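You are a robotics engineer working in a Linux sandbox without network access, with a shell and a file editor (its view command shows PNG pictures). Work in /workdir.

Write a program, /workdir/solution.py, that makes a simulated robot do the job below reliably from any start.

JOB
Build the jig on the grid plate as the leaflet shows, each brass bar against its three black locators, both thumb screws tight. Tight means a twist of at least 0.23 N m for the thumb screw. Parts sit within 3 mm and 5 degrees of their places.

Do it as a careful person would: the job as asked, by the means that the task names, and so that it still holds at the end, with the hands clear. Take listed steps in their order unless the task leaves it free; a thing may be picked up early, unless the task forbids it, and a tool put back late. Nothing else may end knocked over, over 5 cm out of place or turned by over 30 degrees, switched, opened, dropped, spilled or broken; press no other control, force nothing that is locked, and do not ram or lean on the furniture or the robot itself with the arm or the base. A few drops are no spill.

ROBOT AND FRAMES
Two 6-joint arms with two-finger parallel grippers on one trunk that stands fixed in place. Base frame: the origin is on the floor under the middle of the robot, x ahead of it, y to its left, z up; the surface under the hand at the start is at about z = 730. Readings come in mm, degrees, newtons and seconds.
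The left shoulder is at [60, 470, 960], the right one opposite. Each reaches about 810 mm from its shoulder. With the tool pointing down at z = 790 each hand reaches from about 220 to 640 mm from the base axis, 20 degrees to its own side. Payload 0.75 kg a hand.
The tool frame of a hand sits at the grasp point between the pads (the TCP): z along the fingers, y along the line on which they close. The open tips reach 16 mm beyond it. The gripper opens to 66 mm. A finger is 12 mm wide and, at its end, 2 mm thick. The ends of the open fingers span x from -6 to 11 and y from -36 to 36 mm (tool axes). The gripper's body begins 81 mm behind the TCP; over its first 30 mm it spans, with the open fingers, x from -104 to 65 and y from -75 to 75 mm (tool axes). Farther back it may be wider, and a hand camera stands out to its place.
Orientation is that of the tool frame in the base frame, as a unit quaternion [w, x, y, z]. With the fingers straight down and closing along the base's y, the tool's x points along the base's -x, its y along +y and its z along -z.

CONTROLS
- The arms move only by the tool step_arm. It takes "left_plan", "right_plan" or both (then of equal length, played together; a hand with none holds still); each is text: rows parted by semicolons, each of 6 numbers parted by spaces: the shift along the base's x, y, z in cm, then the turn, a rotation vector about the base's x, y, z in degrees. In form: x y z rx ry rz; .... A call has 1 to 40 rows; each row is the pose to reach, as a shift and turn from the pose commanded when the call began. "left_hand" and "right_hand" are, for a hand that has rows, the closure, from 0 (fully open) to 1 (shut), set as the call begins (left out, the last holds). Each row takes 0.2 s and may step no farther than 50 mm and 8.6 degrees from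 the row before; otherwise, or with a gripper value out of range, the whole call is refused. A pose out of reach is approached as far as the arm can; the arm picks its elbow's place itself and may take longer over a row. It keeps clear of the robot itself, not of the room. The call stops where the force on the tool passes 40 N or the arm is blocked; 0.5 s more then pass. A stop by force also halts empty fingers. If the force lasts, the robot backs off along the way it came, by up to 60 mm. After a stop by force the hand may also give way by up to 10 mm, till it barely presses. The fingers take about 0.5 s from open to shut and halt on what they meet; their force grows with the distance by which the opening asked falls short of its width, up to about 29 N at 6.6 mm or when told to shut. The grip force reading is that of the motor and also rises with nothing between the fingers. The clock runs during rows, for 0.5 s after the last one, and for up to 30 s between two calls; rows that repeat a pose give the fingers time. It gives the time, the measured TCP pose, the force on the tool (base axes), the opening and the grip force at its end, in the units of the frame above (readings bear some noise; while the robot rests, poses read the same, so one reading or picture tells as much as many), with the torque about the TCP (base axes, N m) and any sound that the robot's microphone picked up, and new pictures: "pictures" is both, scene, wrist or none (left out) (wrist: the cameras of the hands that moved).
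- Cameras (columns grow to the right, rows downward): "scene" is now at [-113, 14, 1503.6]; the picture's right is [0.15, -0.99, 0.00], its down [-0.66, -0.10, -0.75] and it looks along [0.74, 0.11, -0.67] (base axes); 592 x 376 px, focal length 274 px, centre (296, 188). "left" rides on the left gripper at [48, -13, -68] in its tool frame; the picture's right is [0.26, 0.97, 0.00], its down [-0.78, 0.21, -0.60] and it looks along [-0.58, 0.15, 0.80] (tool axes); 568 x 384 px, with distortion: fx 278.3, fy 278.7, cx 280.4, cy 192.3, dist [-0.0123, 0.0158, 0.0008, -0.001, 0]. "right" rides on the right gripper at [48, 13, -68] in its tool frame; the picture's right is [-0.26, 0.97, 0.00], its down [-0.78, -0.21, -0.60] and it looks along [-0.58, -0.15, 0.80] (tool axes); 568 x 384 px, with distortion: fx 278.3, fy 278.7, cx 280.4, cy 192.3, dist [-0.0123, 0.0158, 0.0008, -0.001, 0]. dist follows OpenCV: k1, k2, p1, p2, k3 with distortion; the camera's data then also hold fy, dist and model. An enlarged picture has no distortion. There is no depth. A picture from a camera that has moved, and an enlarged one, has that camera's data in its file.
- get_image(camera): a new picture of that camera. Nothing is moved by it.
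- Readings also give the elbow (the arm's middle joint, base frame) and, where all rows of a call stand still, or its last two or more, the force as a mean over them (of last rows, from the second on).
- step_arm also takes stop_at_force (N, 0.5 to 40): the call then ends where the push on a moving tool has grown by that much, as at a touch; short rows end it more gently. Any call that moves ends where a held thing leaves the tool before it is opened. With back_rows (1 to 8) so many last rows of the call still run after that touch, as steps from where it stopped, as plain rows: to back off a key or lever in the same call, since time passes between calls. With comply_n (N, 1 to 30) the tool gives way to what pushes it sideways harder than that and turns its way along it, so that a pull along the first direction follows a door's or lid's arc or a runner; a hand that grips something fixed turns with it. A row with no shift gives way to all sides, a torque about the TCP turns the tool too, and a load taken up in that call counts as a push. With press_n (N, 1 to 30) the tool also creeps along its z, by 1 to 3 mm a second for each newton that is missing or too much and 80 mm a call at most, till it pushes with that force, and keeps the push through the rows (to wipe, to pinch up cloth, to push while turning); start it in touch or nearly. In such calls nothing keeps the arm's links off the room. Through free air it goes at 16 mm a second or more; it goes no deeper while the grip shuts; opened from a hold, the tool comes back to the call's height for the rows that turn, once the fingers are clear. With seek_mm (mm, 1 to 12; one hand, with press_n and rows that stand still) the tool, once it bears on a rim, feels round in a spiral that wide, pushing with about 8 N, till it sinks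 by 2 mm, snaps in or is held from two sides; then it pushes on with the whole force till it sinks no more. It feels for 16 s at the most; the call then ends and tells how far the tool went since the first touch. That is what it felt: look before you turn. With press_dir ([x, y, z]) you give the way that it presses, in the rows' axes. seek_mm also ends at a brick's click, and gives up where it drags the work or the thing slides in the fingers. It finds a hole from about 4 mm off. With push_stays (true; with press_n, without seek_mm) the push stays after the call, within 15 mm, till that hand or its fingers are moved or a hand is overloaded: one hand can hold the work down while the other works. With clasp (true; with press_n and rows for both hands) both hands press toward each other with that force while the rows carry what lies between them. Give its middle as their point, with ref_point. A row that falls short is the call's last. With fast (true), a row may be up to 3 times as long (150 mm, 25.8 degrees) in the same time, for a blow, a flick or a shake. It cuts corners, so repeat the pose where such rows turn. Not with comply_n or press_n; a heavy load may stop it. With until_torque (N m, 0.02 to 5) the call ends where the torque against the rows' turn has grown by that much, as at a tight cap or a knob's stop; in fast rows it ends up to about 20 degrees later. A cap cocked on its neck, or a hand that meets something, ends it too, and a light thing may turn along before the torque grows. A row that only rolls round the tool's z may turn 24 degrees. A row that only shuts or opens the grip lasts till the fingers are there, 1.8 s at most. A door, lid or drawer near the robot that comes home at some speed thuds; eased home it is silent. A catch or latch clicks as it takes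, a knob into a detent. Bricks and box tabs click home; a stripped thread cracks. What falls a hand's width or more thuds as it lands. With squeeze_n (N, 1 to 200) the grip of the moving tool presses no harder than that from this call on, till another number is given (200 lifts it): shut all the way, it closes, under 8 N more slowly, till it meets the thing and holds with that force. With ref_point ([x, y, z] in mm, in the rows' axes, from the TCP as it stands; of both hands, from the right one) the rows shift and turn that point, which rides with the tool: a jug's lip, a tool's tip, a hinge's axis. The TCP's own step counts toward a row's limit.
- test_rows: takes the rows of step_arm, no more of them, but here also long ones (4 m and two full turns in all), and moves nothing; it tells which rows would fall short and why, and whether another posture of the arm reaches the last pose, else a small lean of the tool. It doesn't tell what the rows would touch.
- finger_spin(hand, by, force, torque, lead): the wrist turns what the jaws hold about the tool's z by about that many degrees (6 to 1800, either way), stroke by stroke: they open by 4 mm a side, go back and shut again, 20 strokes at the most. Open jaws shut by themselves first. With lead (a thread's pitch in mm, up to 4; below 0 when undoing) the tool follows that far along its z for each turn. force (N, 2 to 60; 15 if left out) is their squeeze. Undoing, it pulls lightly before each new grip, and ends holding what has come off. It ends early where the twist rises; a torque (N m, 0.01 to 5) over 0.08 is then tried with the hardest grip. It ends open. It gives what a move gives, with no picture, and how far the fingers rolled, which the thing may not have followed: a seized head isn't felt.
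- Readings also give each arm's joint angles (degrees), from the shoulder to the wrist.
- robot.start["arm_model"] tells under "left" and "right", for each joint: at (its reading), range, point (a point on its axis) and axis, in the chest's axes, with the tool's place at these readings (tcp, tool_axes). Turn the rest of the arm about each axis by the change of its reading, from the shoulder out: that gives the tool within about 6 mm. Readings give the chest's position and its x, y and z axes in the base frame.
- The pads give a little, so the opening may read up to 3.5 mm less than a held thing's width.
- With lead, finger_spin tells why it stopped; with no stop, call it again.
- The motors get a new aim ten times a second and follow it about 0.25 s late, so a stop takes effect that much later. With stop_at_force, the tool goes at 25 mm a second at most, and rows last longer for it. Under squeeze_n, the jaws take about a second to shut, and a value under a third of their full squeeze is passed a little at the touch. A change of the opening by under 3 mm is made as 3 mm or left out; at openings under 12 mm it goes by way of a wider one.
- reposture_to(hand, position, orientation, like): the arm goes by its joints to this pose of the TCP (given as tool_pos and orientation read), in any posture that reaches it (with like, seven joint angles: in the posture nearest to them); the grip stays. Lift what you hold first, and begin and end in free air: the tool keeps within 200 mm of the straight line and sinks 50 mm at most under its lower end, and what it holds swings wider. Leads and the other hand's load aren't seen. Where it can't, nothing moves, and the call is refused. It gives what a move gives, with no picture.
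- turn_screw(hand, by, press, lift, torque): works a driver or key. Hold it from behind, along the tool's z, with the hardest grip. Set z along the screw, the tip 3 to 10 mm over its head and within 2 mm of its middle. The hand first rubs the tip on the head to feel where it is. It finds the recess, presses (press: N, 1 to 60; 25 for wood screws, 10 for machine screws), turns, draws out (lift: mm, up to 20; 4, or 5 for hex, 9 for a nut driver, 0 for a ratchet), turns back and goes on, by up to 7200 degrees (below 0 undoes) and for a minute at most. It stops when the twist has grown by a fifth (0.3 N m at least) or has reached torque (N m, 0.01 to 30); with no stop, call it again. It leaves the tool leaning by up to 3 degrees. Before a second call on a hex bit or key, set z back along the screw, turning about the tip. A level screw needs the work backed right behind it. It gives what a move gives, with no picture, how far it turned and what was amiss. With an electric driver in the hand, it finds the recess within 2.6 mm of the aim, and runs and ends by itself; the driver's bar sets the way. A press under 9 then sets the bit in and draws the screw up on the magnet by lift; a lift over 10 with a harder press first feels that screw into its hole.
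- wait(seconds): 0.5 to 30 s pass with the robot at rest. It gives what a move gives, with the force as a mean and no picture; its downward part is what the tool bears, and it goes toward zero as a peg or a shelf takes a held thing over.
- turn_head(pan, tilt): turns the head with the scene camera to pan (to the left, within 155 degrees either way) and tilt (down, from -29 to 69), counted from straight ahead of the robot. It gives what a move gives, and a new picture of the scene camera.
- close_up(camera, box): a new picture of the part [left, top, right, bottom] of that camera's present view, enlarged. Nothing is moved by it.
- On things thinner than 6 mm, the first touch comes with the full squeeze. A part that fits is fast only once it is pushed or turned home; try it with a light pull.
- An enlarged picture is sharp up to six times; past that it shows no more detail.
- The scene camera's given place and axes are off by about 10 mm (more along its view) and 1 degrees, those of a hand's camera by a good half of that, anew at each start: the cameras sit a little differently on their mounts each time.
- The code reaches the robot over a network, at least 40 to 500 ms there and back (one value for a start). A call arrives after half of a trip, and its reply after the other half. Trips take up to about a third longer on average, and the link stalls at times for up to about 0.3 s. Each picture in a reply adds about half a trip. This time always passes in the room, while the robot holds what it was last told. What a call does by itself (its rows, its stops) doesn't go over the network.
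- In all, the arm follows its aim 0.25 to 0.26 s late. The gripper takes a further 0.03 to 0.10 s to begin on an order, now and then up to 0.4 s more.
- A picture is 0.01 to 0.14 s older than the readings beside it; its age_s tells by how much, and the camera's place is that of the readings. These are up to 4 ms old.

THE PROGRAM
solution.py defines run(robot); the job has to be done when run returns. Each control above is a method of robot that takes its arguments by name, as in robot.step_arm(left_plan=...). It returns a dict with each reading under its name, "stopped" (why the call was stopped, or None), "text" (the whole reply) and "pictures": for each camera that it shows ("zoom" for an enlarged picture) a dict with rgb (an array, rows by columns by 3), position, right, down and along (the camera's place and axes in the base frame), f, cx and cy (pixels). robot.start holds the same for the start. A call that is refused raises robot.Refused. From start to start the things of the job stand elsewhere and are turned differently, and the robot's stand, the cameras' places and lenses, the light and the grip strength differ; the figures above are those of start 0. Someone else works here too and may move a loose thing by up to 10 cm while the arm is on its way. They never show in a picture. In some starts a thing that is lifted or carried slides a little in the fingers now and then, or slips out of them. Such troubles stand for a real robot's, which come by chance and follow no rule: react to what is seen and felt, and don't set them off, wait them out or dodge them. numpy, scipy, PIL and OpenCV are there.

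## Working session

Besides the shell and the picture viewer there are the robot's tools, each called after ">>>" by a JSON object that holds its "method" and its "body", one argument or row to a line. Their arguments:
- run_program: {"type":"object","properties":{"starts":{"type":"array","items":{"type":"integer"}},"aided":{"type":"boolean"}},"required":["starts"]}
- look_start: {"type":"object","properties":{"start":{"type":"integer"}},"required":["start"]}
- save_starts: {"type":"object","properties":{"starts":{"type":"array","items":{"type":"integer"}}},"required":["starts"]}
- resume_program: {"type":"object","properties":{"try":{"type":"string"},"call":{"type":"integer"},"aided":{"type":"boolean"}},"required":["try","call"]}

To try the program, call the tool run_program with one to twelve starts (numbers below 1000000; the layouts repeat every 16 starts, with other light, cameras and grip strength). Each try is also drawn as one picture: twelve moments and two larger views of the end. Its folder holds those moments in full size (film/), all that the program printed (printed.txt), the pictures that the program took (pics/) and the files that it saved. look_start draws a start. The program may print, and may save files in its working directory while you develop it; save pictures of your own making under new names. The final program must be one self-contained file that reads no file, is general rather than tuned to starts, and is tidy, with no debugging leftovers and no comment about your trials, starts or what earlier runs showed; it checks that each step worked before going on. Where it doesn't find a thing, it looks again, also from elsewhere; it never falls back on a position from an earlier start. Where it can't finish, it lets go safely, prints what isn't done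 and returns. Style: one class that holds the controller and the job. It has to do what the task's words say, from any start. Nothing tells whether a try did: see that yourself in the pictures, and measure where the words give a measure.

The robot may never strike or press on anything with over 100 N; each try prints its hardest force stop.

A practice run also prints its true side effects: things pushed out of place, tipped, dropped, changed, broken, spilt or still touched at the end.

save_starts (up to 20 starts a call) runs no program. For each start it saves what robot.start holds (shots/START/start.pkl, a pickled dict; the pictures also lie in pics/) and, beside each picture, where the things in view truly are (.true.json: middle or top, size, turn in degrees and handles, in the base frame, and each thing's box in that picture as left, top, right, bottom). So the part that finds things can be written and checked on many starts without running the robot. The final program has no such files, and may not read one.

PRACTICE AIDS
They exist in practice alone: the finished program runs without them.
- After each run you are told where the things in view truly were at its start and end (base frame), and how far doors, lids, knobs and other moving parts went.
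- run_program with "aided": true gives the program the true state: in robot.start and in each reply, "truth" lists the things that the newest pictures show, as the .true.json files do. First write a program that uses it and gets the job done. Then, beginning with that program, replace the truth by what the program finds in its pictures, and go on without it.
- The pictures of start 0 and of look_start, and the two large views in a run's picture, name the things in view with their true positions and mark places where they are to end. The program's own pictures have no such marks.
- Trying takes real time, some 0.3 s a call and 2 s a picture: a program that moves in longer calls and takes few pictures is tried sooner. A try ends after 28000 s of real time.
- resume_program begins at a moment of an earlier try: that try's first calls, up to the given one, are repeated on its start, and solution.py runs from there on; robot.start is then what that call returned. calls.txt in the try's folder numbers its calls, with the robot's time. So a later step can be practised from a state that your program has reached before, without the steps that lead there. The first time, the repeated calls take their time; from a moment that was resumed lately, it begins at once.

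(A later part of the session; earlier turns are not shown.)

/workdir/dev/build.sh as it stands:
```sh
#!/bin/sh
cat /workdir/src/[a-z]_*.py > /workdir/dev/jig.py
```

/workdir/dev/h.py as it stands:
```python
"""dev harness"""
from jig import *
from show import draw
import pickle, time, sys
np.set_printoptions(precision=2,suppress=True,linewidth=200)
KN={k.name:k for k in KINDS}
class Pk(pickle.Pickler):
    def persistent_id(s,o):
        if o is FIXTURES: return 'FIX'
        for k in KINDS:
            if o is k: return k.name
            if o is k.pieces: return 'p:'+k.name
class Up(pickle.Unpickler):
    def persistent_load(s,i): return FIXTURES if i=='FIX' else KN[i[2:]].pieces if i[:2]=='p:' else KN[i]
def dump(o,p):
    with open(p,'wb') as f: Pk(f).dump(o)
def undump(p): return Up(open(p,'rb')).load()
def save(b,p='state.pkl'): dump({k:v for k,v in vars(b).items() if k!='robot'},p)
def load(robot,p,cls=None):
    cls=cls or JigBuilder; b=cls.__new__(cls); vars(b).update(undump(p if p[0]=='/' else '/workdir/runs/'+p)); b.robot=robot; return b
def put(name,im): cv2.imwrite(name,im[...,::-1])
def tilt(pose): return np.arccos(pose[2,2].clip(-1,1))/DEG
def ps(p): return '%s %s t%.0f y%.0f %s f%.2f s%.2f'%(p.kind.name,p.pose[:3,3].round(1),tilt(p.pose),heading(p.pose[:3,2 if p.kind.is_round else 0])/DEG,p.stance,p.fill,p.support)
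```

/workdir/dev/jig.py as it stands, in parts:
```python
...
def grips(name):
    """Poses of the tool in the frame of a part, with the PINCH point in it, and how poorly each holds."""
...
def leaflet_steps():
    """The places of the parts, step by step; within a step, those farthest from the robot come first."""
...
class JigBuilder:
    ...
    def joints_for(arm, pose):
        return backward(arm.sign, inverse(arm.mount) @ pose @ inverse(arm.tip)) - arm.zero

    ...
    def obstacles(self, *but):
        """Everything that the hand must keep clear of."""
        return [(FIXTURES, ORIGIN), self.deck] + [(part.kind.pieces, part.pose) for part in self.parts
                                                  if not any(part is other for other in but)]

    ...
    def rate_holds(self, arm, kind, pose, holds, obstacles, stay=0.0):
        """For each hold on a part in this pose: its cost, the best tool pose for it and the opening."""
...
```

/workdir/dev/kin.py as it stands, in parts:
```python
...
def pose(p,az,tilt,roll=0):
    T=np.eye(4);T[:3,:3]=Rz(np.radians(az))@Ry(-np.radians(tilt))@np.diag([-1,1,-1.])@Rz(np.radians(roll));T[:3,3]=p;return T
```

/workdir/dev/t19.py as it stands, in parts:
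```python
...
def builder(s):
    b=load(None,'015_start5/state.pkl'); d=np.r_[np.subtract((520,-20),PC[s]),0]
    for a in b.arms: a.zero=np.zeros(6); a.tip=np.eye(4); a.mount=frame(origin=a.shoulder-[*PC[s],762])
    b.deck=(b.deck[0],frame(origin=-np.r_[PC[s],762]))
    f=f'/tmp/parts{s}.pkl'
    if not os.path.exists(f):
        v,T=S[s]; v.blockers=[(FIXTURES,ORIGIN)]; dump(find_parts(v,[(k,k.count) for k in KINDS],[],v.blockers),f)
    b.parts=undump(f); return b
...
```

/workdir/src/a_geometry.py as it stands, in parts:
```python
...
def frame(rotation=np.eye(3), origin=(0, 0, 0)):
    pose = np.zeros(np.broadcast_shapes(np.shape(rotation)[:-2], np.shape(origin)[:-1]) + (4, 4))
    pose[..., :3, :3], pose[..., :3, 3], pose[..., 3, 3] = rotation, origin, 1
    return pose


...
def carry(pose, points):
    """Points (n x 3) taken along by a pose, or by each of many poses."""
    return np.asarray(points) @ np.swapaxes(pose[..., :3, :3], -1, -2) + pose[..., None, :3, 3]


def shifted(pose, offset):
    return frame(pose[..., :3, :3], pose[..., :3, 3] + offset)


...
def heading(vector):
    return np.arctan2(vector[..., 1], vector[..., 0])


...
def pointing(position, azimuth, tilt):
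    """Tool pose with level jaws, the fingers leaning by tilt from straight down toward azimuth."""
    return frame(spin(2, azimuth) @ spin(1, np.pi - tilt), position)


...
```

```bash
cd /workdir/dev; cat > t20.py <<'E'
from t19 import *
for s in map(int,sys.argv[1:]):
  b=builder(s); b.parts=[]
  for step in leaflet_steps():
    for slot in step:
        H,w=grips(slot.kind.name); o='%2d %-12s %s'%(s,slot.kind.name,slot.pose[:2,3])
        for a in b.arms:
            r=b.rate_holds(a,slot.kind,slot.pose,H,b.obstacles()); c=r.cost+w; k=c.argmin(); ok=np.isfinite(c)
            th=np.arctan2(H[:,0,2],-H[:,2,2])/DEG
            o+='  | %s %.1f th%d h%.0f %s'%(a.name[0],c[k],th[k],carry(H[k],[PINCH])[0,2 if slot.kind.is_round else 0],sorted(set(th[ok].round().astype(int).tolist()))) if ok.any() else '  | -'
        print(o.replace(', ',','))
        b.parts.append(Record(kind=slot.kind,pose=slot.pose))
E
python3 t20.py 10 5
```

```text
10 pad          [30. 60.]  | -  | r 3.4 th45 h12 [-55,-50,-45,45,50,55]
10 pad          [ 30. -60.]  | -  | r 1.6 th35 h12 [-60,-55,-50,-45,-40,-35,-30,-25,-20,-15,20,25,30,35,40,45,50,55]
10 pad          [-30.  60.]  | l 2.3 th40 h12 [-60,-55,-50,-45,-40,-35,-30,30,35,40,45,50,55,60]  | r 2.0 th35 h12 [-60,-55,-50,-45,-40,-35,-30,-25,25,30,35,40,45,50,55,60]
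10 pad          [-30. -60.]  | -  | r 1.4 th35 h12 [-60,-55,-50,-45,-40,-35,-30,-25,-20,-15,-10,-5,0,5,10,15,20,25,30,35,40,45,50,55,60]
10 locator      [60. 60.]  | -  | -
10 locator      [ 60. -60.]  | -  | r 0.4 th45 h20 [-55,-50,-45,-40,-35,-30,-25,25,30,35,40,45,50,55,60]
10 locator      [30. 30.]  | -  | r 0.9 th45 h20 [-60,-55,-50,-45,-40,-35,35,40,45,50,55,60]
10 locator      [ 30. -30.]  | -  | r 1.0 th35 h23 [-60,-55,-50,-45,-40,-35,-30,-25,-20,20,25,30,35,40,45,50,55,60]
10 locator      [-30.  30.]  | l 1.0 th45 h20 [-60,-55,-50,-45,-40,40,45,50,55,60]  | r 0.2 th35 h20 [-60,-55,-50,-45,-40,-35,-30,-25,-20,-15,20,25,30,35,40,45,50,55,60]
10 locator      [-30. -30.]  | -  | r 0.0 th29 h20 [-60,-55,-50,-45,-40,-35,-30,-25,-20,-15,-10,-5,10,15,20,25,30,35,40,45,50,55,60]
10 red pin      [60.  0.]  | -  | r 0.9 th45 h31 [-60,-55,-50,-45,-40,-35,35,40,45,50,55,60]
10 datum ball   [-60.   0.]  | l 2.5 th54 h12 [-60,-55,-50,-45,-40,40,45,50,55,60]  | r 0.8 th35 h12 [-60,-55,-50,-45,-40,-35,-30,-25,-20,-15,-10,-5,5,10,15,20,25,30,35,40,45,50,55,60]
10 heel post    [  0. 120.]  | l 0.3 th35 h22 [-60,-55,-50,-45,-40,-35,-30,-25,-20,25,30,35,40,45,50,55,60]  | r 5.5 th-49 h28 [-50]
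10 heel post    [   0. -120.]  | -  | r 0.0 th20 h19 [-60,-55,-50,-45,-40,-35,-30,-25,-20,-15,-10,-5,0,5,10,15,20,25,30,35,40,45,50,55,60]
10 brass bar    [-4. 60.]  | -  | -
10 brass bar    [ -4. -60.]  | -  | r 0.3 th35 h4 [-55,-50,-45,-40,-35,-30,-25,-20,-15,-10,-5,10,15,20,25,30,35,40,45,50,55]
10 strap        [ 0. 90.]  | -  | -
10 strap        [  0. -90.]  | -  | r 0.2 th35 h0 [-55,-50,-45,-40,-35,-30,-25,-20,-15,-10,-5,0,5,10,15,20,25,30,35,40,45,50,55]
10 thumb screw  [ 0. 90.]  | l 0.3 th40 h13 [-60,-55,-50,-45,-40,-35,-30,-25,30,35,40,45,50,55,60]  | r 0.7 th50 h13 [-60,-55,-50,-45,-40,-35,35,40,45,50,55,60]
10 thumb screw  [  0. -90.]  | -  | r 0.0 th20 h13 [-60,-55,-50,-45,-40,-35,-30,-25,-20,-15,-10,-5,5,10,15,20,25,30,35,40,45,50,55,60]
 5 pad          [30. 60.]  | l 1.7 th35 h12 [-60,-55,-50,-45,-40,-35,-30,-25,-20,20,25,30,35,40,45,50,55]  | r 3.3 th45 h12 [-50,-45,-40,45,50,55]
 5 pad          [ 30. -60.]  | -  | r 1.5 th35 h12 [-60,-55,-50,-45,-40,-35,-30,-25,-20,-15,15,20,25,30,35,40,45,50,55]
 5 pad          [-30.  60.]  | l 1.5 th35 h12 [-60,-55,-50,-45,-40,-35,-30,-25,-20,-15,-10,-5,10,15,20,25,30,35,40,45,50,55,60]  | r 2.0 th35 h12 [-60,-55,-50,-45,-40,-35,-30,-25,25,30,35,40,45,50,55,60]
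 5 pad          [-30. -60.]  | l 2.9 th45 h12 [-60,-55,-50,-45,-40,40,45,50,55,60]  | r 1.4 th35 h12 [-60,-55,-50,-45,-40,-35,-30,-25,-20,-15,-10,-5,0,5,10,15,20,25,30,35,40,45,50,55,60]
 5 locator      [60. 60.]  | l 0.5 th40 h20 [-55,-50,-45,-40,-35,-30,-25,30,35,40,45,50,55,60]  | -
 5 locator      [ 60. -60.]  | -  | r 0.2 th35 h20 [-55,-50,-45,-40,-35,-30,-25,-20,20,25,30,35,40,45,50,55,60]
 5 locator      [30. 30.]  | l 1.2 th40 h23 [-60,-55,-50,-45,-40,-35,-30,-25,25,30,35,40,45,50,55,60]  | r 0.7 th45 h20 [-60,-55,-50,-45,-40,-35,-30,30,35,40,45,50,55,60]
 5 locator      [ 30. -30.]  | l 1.6 th45 h20 [-55,-50,-45,45,50,55]  | r 0.9 th35 h23 [-60,-55,-50,-45,-40,-35,-30,-25,-20,20,25,30,35,40,45,50,55,60]
 5 locator      [-30.  30.]  | l 0.1 th29 h20 [-60,-55,-50,-45,-40,-35,-30,-25,-20,-15,15,20,25,30,35,40,45,50,55,60]  | r 0.1 th35 h20 [-60,-55,-50,-45,-40,-35,-30,-25,-20,-15,20,25,30,35,40,45,50,55,60]
 5 locator      [-30. -30.]  | l 0.5 th40 h20 [-60,-55,-50,-45,-40,-35,-30,-25,30,35,40,45,50,55,60]  | r 0.0 th29 h20 [-60,-55,-50,-45,-40,-35,-30,-25,-20,-15,-10,-5,5,10,15,20,25,30,35,40,45,50,55,60]
 5 red pin      [60.  0.]  | l 1.3 th54 h31 [-55,-50,-45,-40,40,45,50,55,60]  | r 0.6 th50 h31 [-55,-50,-45,-40,-35,-30,30,35,40,45,50,55,60]
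 5 datum ball   [-60.   0.]  | l 1.1 th35 h12 [-60,-55,-50,-45,-40,-35,-30,-25,-20,-15,15,20,25,30,35,40,45,50,55,60]  | r 0.8 th35 h12 [-60,-55,-50,-45,-40,-35,-30,-25,-20,-15,-10,-5,5,10,15,20,25,30,35,40,45,50,55,60]
 5 heel post    [  0. 120.]  | l 0.0 th25 h22 [-60,-55,-50,-45,-40,-35,-30,-25,-20,-15,-10,-5,0,5,10,15,20,25,30,35,40,45,50,55,60]  | -
 5 heel post    [   0. -120.]  | -  | r 0.0 th15 h19 [-60,-55,-50,-45,-40,-35,-30,-25,-20,-15,-10,-5,0,5,10,15,20,25,30,35,40,45,50,55,60]
 5 brass bar    [-4. 60.]  | l 0.7 th35 h4 [-55,-50,-45,-40,-35,-30,-25,-20,-15,15,20,25,30,35,40,45,50,55]  | -
 5 brass bar    [ -4. -60.]  | -  | r 0.3 th35 h4 [-55,-50,-45,-40,-35,-30,-25,-20,-15,-10,-5,5,10,15,20,25,30,35,40,45,50,55]
 5 strap        [ 0. 90.]  | l 0.1 th45 h0 [-55,-50,-45,-40,-35,-30,-25,-20,-15,-10,-5,0,5,10,15,20,25,30,35,40,45,50,55]  | -
 5 strap        [  0. -90.]  | -  | r 0.0 th40 h0 [-55,-50,-45,-40,-35,-30,-25,-20,-15,-10,-5,0,5,10,15,20,25,30,35,40,45,50,55]
 5 thumb screw  [ 0. 90.]  | l 0.0 th50 h13 [-60,-55,-50,-45,-40,-35,-30,-25,-20,-15,-10,-5,10,15,20,25,30,35,40,45,50,55,60]  | r 0.8 th45 h13 [-60,-55,-50,-45,-40,-35,40,45,50,55,60]
 5 thumb screw  [  0. -90.]  | l 1.9 th54 h13 [-55,-50,55]  | r 0.0 th15 h13 [-60,-55,-50,-45,-40,-35,-30,-25,-20,-15,-10,-5,0,5,10,15,20,25,30,35,40,45,50,55,60]
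```

```bash
cd /workdir/dev; python3 - <<'E'
from t19 import *
b=builder(10); L,R=b.arms; print(L.shoulder,R.shoulder,L.mount[:3,3])
for a,P in ((R,[60,60,20]),(L,[60,60,20])):
  for th in (35,40,45,50,55,60):
    T=pointing(P,heading(P-a.mount[:3,3]),th*DEG)@frame(origin=-PINCH)
    print(a.name,th,b.joints_for(a,T)/DEG,b.joints_for(a,shifted(T,40*Z))/DEG)
s=pickle.load(open('../shots/10/start.pkl','rb')); print(s['arm_model']['left']['range'],s['chest position'])
for k in range(16): print(k,pickle.load(open(f'../shots/{k}/start.pkl','rb'))['chest position'],end=' ')
E
```

```text
[ 60. 470. 960.] [  60. -470.  960.] [-510.  540.  198.]
right 35 [38.9  79.27 11.23  0.   54.5  -0.  ] [38.9  75.55 11.23  0.   58.23 -0.  ]
right 40 [38.9 73.  26.  -0.  41.  -0. ] [38.9  69.38 25.62 -0.   45.   -0.  ]
right 45 [38.9  67.61 39.36  0.   28.04 -0.  ] [38.9  63.49 39.79  0.   31.72 -0.  ]
right 50 [38.9  65.03 47.34  0.   17.63  0.  ] [38.9  60.6  48.24  0.   21.15  0.  ]
right 55 [38.9  63.74 53.03 -0.    8.22  0.  ] [38.9  59.04 54.36 -0.   11.61  0.  ]
right 60 [ 38.9   63.34  57.19 180.     0.54 180.  ] [38.9  58.37 58.94  0.    2.69  0.  ]
left 35 [40.1  79.26 11.23  0.   54.51  0.  ] [40.1  75.61 11.23  0.   58.16  0.  ]
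left 40 [40.1  80.29 11.23 -0.   48.49 -0.  ] [40.1  76.55 11.23 -0.   52.22 -0.  ]
left 45 [40.1  73.86 26.61 -0.   34.53 -0.  ] [40.1  69.66 27.38 -0.   37.96  0.  ]
left 50 [40.1  69.29 38.56  0.   22.15  0.  ] [40.1  64.83 39.71  0.   25.47  0.  ]
left 55 [40.1  67.25 45.7  -0.   12.05 -0.  ] [40.1  62.52 47.25 -0.   15.23 -0.  ]
left 60 [40.1  66.42 50.63 -0.    2.94  0.  ] [40.1  61.44 52.6  -0.    5.96  0.  ]
[[-175.0, 175.0], [-104.0, 70.0], [0.0, 0.0], [2.0, 178.0], [-175.0, 175.0], [-105.0, 126.0], [-175.0, 175.0]] [0.0, -0.1, 959.9]
0 [0.2, -0.2, 959.9] 1 [0.1, 0.0, 960.0] 2 [0.1, -0.2, 960.0] 3 [-0.0, 0.1, 959.9] 4 [-0.1, -0.0, 960.0] 5 [0.0, 0.0, 960.0] 6 [-0.1, -0.1, 960.1] 7 [-0.0, -0.1, 960.0] 8 [-0.1, 0.0, 960.2] 9 [-0.2, -0.1, 960.0] 10 [0.0, -0.1, 959.9] 11 [0.0, -0.1, 960.0] 12 [-0.0, -0.1, 959.9] 13 [-0.1, -0.1, 960.1] 14 [-0.1, -0.1, 960.1] 15 [0.1, 0.0, 960.1] 
```

```bash
cd /workdir; sed -i 's/^JOINT_LOW = .*/JOINT_LOW = np.array([-120, -98, 21, -174, 6, -174]) * DEG/; s/^JOINT_HIGH = .*/JOINT_HIGH = np.array([120, 72, 150, 174, 122, 174]) * DEG/' src/a_geometry.py; dev/build.sh; cd dev; python3 t20.py 10 0 7 | cut -c1-150 | grep -v "pad\|ball"; export OMP_NUM_THREADS=1; (python3 t19.py 0 1 2 3 4 5 6 7 > /tmp/a.txt &  python3 t19.py 8 9 10 11 12 13 14 15 >/tmp/b.txt; wait); cat /tmp/a.txt /tmp/b.txt
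```

```text
10 locator      [60. 60.]  | l 1.6 th54 h20 [-55,-50,50,55,60]  | r 1.1 th50 h20 [-50,-45,45,50,55,60]
10 locator      [ 60. -60.]  | -  | r 0.0 th35 h20 [-55,-50,-45,-40,-35,-30,-25,-20,20,25,30,35,40,45,50,55,60]
10 locator      [30. 30.]  | l 2.6 th54 h20 [-55,-50,50,55,60]  | r 0.2 th45 h20 [-60,-55,-50,-45,-40,-35,-30,30,35,40,45,50,55,60]
10 locator      [ 30. -30.]  | -  | r 0.8 th35 h23 [-60,-55,-50,-45,-40,-35,-30,-25,-20,20,25,30,35,40,45,50,55,60]
10 locator      [-30.  30.]  | l 0.3 th45 h20 [-60,-55,-50,-45,-40,-35,-30,35,40,45,50,55,60]  | r 0.0 th35 h20 [-60,-55,-50,-45,-40,-35,-30,-25,-20,-
10 locator      [-30. -30.]  | l 2.5 th50 h23 [-55,-50,50,55,60]  | r 0.0 th20 h17 [-60,-55,-50,-45,-40,-35,-30,-25,-20,-15,-10,-5,5,10,15,20,25,30,35
10 red pin      [60.  0.]  | -  | r 0.2 th45 h31 [-60,-55,-50,-45,-40,-35,-30,30,35,40,45,50,55,60]
10 heel post    [  0. 120.]  | l 0.0 th35 h22 [-60,-55,-50,-45,-40,-35,-30,-25,-20,20,25,30,35,40,45,50,55,60]  | r 1.0 th54 h22 [-60,-55,-50,-45,-40,
10 heel post    [   0. -120.]  | -  | r 0.0 th9 h19 [-60,-55,-50,-45,-40,-35,-30,-25,-20,-15,-10,-5,0,5,10,15,20,25,30,35,40,45,50,55,60]
10 brass bar    [-4. 60.]  | -  | r 2.3 th45 h4 [-55,-50,-45,-40,-35,40,45,50,55]
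10 brass bar    [ -4. -60.]  | -  | r 0.2 th25 h4 [-55,-50,-45,-40,-35,-30,-25,-20,-15,-10,-5,5,10,15,20,25,30,35,40,45,50,55]
10 strap        [ 0. 90.]  | l 1.4 th54 h-4 [-55,-50,-45,-40,-35,35,40,45,50,55]  | -
10 strap        [  0. -90.]  | -  | r 0.0 th35 h0 [-55,-50,-45,-40,-35,-30,-25,-20,-15,-10,-5,0,5,10,15,20,25,30,35,40,45,50,55]
10 thumb screw  [ 0. 90.]  | l 0.0 th50 h13 [-60,-55,-50,-45,-40,-35,-30,-25,25,30,35,40,45,50,55,60]  | r 0.1 th50 h13 [-60,-55,-50,-45,-40,-35,35,40
10 thumb screw  [  0. -90.]  | -  | r 0.0 th15 h13 [-60,-55,-50,-45,-40,-35,-30,-25,-20,-15,-10,-5,5,10,15,20,25,30,35,40,45,50,55,60]
 0 locator      [60. 60.]  | l 0.6 th45 h20 [-55,-50,-45,-40,-35,35,40,45,50,55,60]  | -
 0 locator      [ 60. -60.]  | -  | r 0.2 th45 h20 [-55,-50,-45,-40,-35,-30,30,35,40,45,50,55,60]
 0 locator      [30. 30.]  | l 1.4 th45 h23 [-60,-55,-50,-45,-40,-35,35,40,45,50,55,60]  | r 1.1 th45 h20 [-60,-55,-50,-45,-40,40,45,50,55,60]
 0 locator      [ 30. -30.]  | l 4.4 th54 h26 [55]  | r 0.9 th40 h23 [-60,-55,-50,-45,-40,-35,-30,-25,25,30,35,40,45,50,55,60]
 0 locator      [-30.  30.]  | l 0.0 th40 h20 [-60,-55,-50,-45,-40,-35,-30,-25,-20,20,25,30,35,40,45,50,55,60]  | r 0.1 th40 h20 [-60,-55,-50,-45,-40,
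 0 locator      [-30. -30.]  | l 0.4 th45 h20 [-60,-55,-50,-45,-40,-35,35,40,45,50,55,60]  | r 0.0 th29 h20 [-60,-55,-50,-45,-40,-35,-30,-25,-20,-15,-
 0 red pin      [60.  0.]  | l 2.6 th59 h36 [-55,55,60]  | r 0.9 th50 h36 [-55,-50,-45,-40,40,45,50,55,60]
 0 heel post    [  0. 120.]  | l 0.0 th25 h22 [-60,-55,-50,-45,-40,-35,-30,-25,-20,-15,-10,10,15,20,25,30,35,40,45,50,55,60]  | -
 0 heel post    [   0. -120.]  | -  | r 0.0 th20 h19 [-60,-55,-50,-45,-40,-35,-30,-25,-20,-15,-10,-5,5,10,15,20,25,30,35,40,45,50,55,60]
 0 brass bar    [-4. 60.]  | l 1.0 th35 h4 [-55,-50,-45,-40,-35,-30,-25,25,30,35,40,45,50,55]  | -
 0 brass bar    [ -4. -60.]  | -  | r 0.3 th35 h4 [-55,-50,-45,-40,-35,-30,-25,-20,-15,15,20,25,30,35,40,45,50,55]
 0 strap        [ 0. 90.]  | l 0.4 th45 h-4 [-55,-50,-45,-40,-35,-30,-25,-20,20,25,30,35,40,45,50,55]  | -
 0 strap        [  0. -90.]  | -  | r 0.1 th45 h0 [-55,-50,-45,-40,-35,-30,-25,-20,-15,-10,10,15,20,25,30,35,40,45,50,55]
 0 thumb screw  [ 0. 90.]  | l 0.0 th50 h13 [-60,-55,-50,-45,-40,-35,-30,-25,-20,-15,20,25,30,35,40,45,50,55,60]  | r 0.9 th54 h13 [-60,-55,-50,-45,45
 0 thumb screw  [  0. -90.]  | -  | r 0.0 th20 h13 [-60,-55,-50,-45,-40,-35,-30,-25,-20,-15,-10,10,15,20,25,30,35,40,45,50,55,60]
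 7 locator      [60. 60.]  | l 0.1 th40 h20 [-55,-50,-45,-40,-35,-30,-25,30,35,40,45,50,55,60]  | -
 7 locator      [ 60. -60.]  | -  | r 0.8 th50 h20 [-55,-50,-45,-40,40,45,50,55,60]
 7 locator      [30. 30.]  | l 0.8 th40 h23 [-60,-55,-50,-45,-40,-35,-30,-25,25,30,35,40,45,50,55,60]  | -
 7 locator      [ 30. -30.]  | l 0.8 th45 h20 [-60,-55,-50,-45,-40,-35,40,45,50,55,60]  | r 1.5 th50 h23 [-60,-55,-50,-45,-40,-35,40,45,50,55,60]
 7 locator      [-30.  30.]  | l 0.0 th29 h20 [-60,-55,-50,-45,-40,-35,-30,-25,-20,-15,-10,10,15,20,25,30,35,40,45,50,55,60]  | r 0.7 th45 h20 [-60,-5
 7 locator      [-30. -30.]  | l 0.1 th40 h20 [-60,-55,-50,-45,-40,-35,-30,-25,25,30,35,40,45,50,55,60]  | r 0.1 th40 h20 [-60,-55,-50,-45,-40,-35,-30
 7 red pin      [60.  0.]  | l 0.7 th45 h31 [-55,-50,-45,-40,40,45,50,55,60]  | r 4.6 th59 h40 [60]
 7 heel post    [  0. 120.]  | l 0.0 th20 h19 [-60,-55,-50,-45,-40,-35,-30,-25,-20,-15,-10,-5,5,10,15,20,25,30,35,40,45,50,55,60]  | -
 7 heel post    [   0. -120.]  | -  | r 0.0 th29 h22 [-60,-55,-50,-45,-40,-35,-30,-25,-20,-15,-10,15,20,25,30,35,40,45,50,55,60]
 7 brass bar    [-4. 60.]  | l 0.3 th35 h4 [-55,-50,-45,-40,-35,-30,-25,-20,-15,15,20,25,30,35,40,45,50,55]  | -
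 7 brass bar    [ -4. -60.]  | -  | r 1.4 th40 h4 [-55,-50,-45,-40,-35,-30,30,35,40,45,50,55]
 7 strap        [ 0. 90.]  | l 0.1 th45 h0 [-55,-50,-45,-40,-35,-30,-25,-20,-15,-10,-5,10,15,20,25,30,35,40,45,50,55]  | -
 7 strap        [  0. -90.]  | -  | r 0.5 th50 h-4 [-55,-50,-45,-40,-35,-30,-25,-20,25,30,35,40,45,50,55]
 7 thumb screw  [ 0. 90.]  | l 0.0 th20 h13 [-60,-55,-50,-45,-40,-35,-30,-25,-20,-15,-10,10,15,20,25,30,35,40,45,50,55,60]  | -
 7 thumb screw  [  0. -90.]  | l 0.7 th50 h13 [-60,-55,-50,-45,45,50,55,60]  | r 0.0 th50 h13 [-60,-55,-50,-45,-40,-35,-30,-25,-20,20,25,30,35,40,45,5
0: 12s
1: [via 4 locator [-174  216   -6] t179 y4] [via 9 red pin [-164 -295  -23] t88 y-165] 29s
2: [via 7 brass bar [133 167 -20] t0 y104] 17s
3: [via 8 locator [-138 -203  -17] t91 y171] 22s
4: [via 10 red pin [-117 -385  -23] t89 y177] [hard 7 strap [130 410 -26] t28 y0] 23s
5: [NONE strap [139 320 -20] t0 y71] 16s
6: [via 8 pad [-182  332  -21] t90 y162] [via 9 red pin [-179 -283  -23] t89 y-170] [NONE strap [166 288 -20] t0 y83] 26s
7: [NONE strap [ 167 -306  -20] t0 y114] 12s
8: [NONE brass bar [ 135 -138  -20] t0 y95] 15s
9: [NONE brass bar [126 147 -20] t0 y77] 15s
10: [via 9 pad [-129 -352  -20] t179 y-25] [via 10 red pin [ -71 -454  -23] t90 y-145] [via 8 brass bar [106 210 -20] t0 y0] [NONE strap [ 158 -306  -20] t0 y89] 26s
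11: 16s
12: 15s
13: [NONE strap [122 348 -20] t0 y90] 12s
14: 15s
15: [via 9 pad [-188 -230  -20] t179 y-52] [hard 6 locator [-102 -294  -15] t96 y-178] [NONE strap [ 179 -323  -20] t0 y120] 16s
```

```bash
cd /workdir; ls; ls src dev; wc -l src/*
```

```text
dev
pics
runs
shots
solution.py
src
start0
dev:
E.pkl
V5.pkl
__pycache__
build.sh
cal0.pkl
cal5.pkl
cal7.pkl
fit1.py
fit2.py
fr.py
fr2.py
fr3.py
geo.py
h.py
jig.py
kin.py
meas.py
mont.py
plot.py
scenes.pkl
scenes.py
show.py
t1.py
t10.py
t11.py
t12.py
t13.py
t14.py
t15.py
t16.py
t17.py
t18.py
t19.py
t2.py
t20.py
t3.py
t4.py
t5.py
t6.py
t6b.py
t7.py
t8.py
t9.py
vis0.py

src:
a_geometry.py
b_shapes.py
c_vision.py
d_finder.py
e_grips.py
f_job.py
m_control.py
n_plan.py
o_actions.py
  153 src/a_geometry.py
  165 src/b_shapes.py
  222 src/c_vision.py
  207 src/d_finder.py
   44 src/e_grips.py
   12 src/f_job.py
  243 src/m_control.py
   90 src/n_plan.py
   44 src/o_actions.py
 1180 total
```

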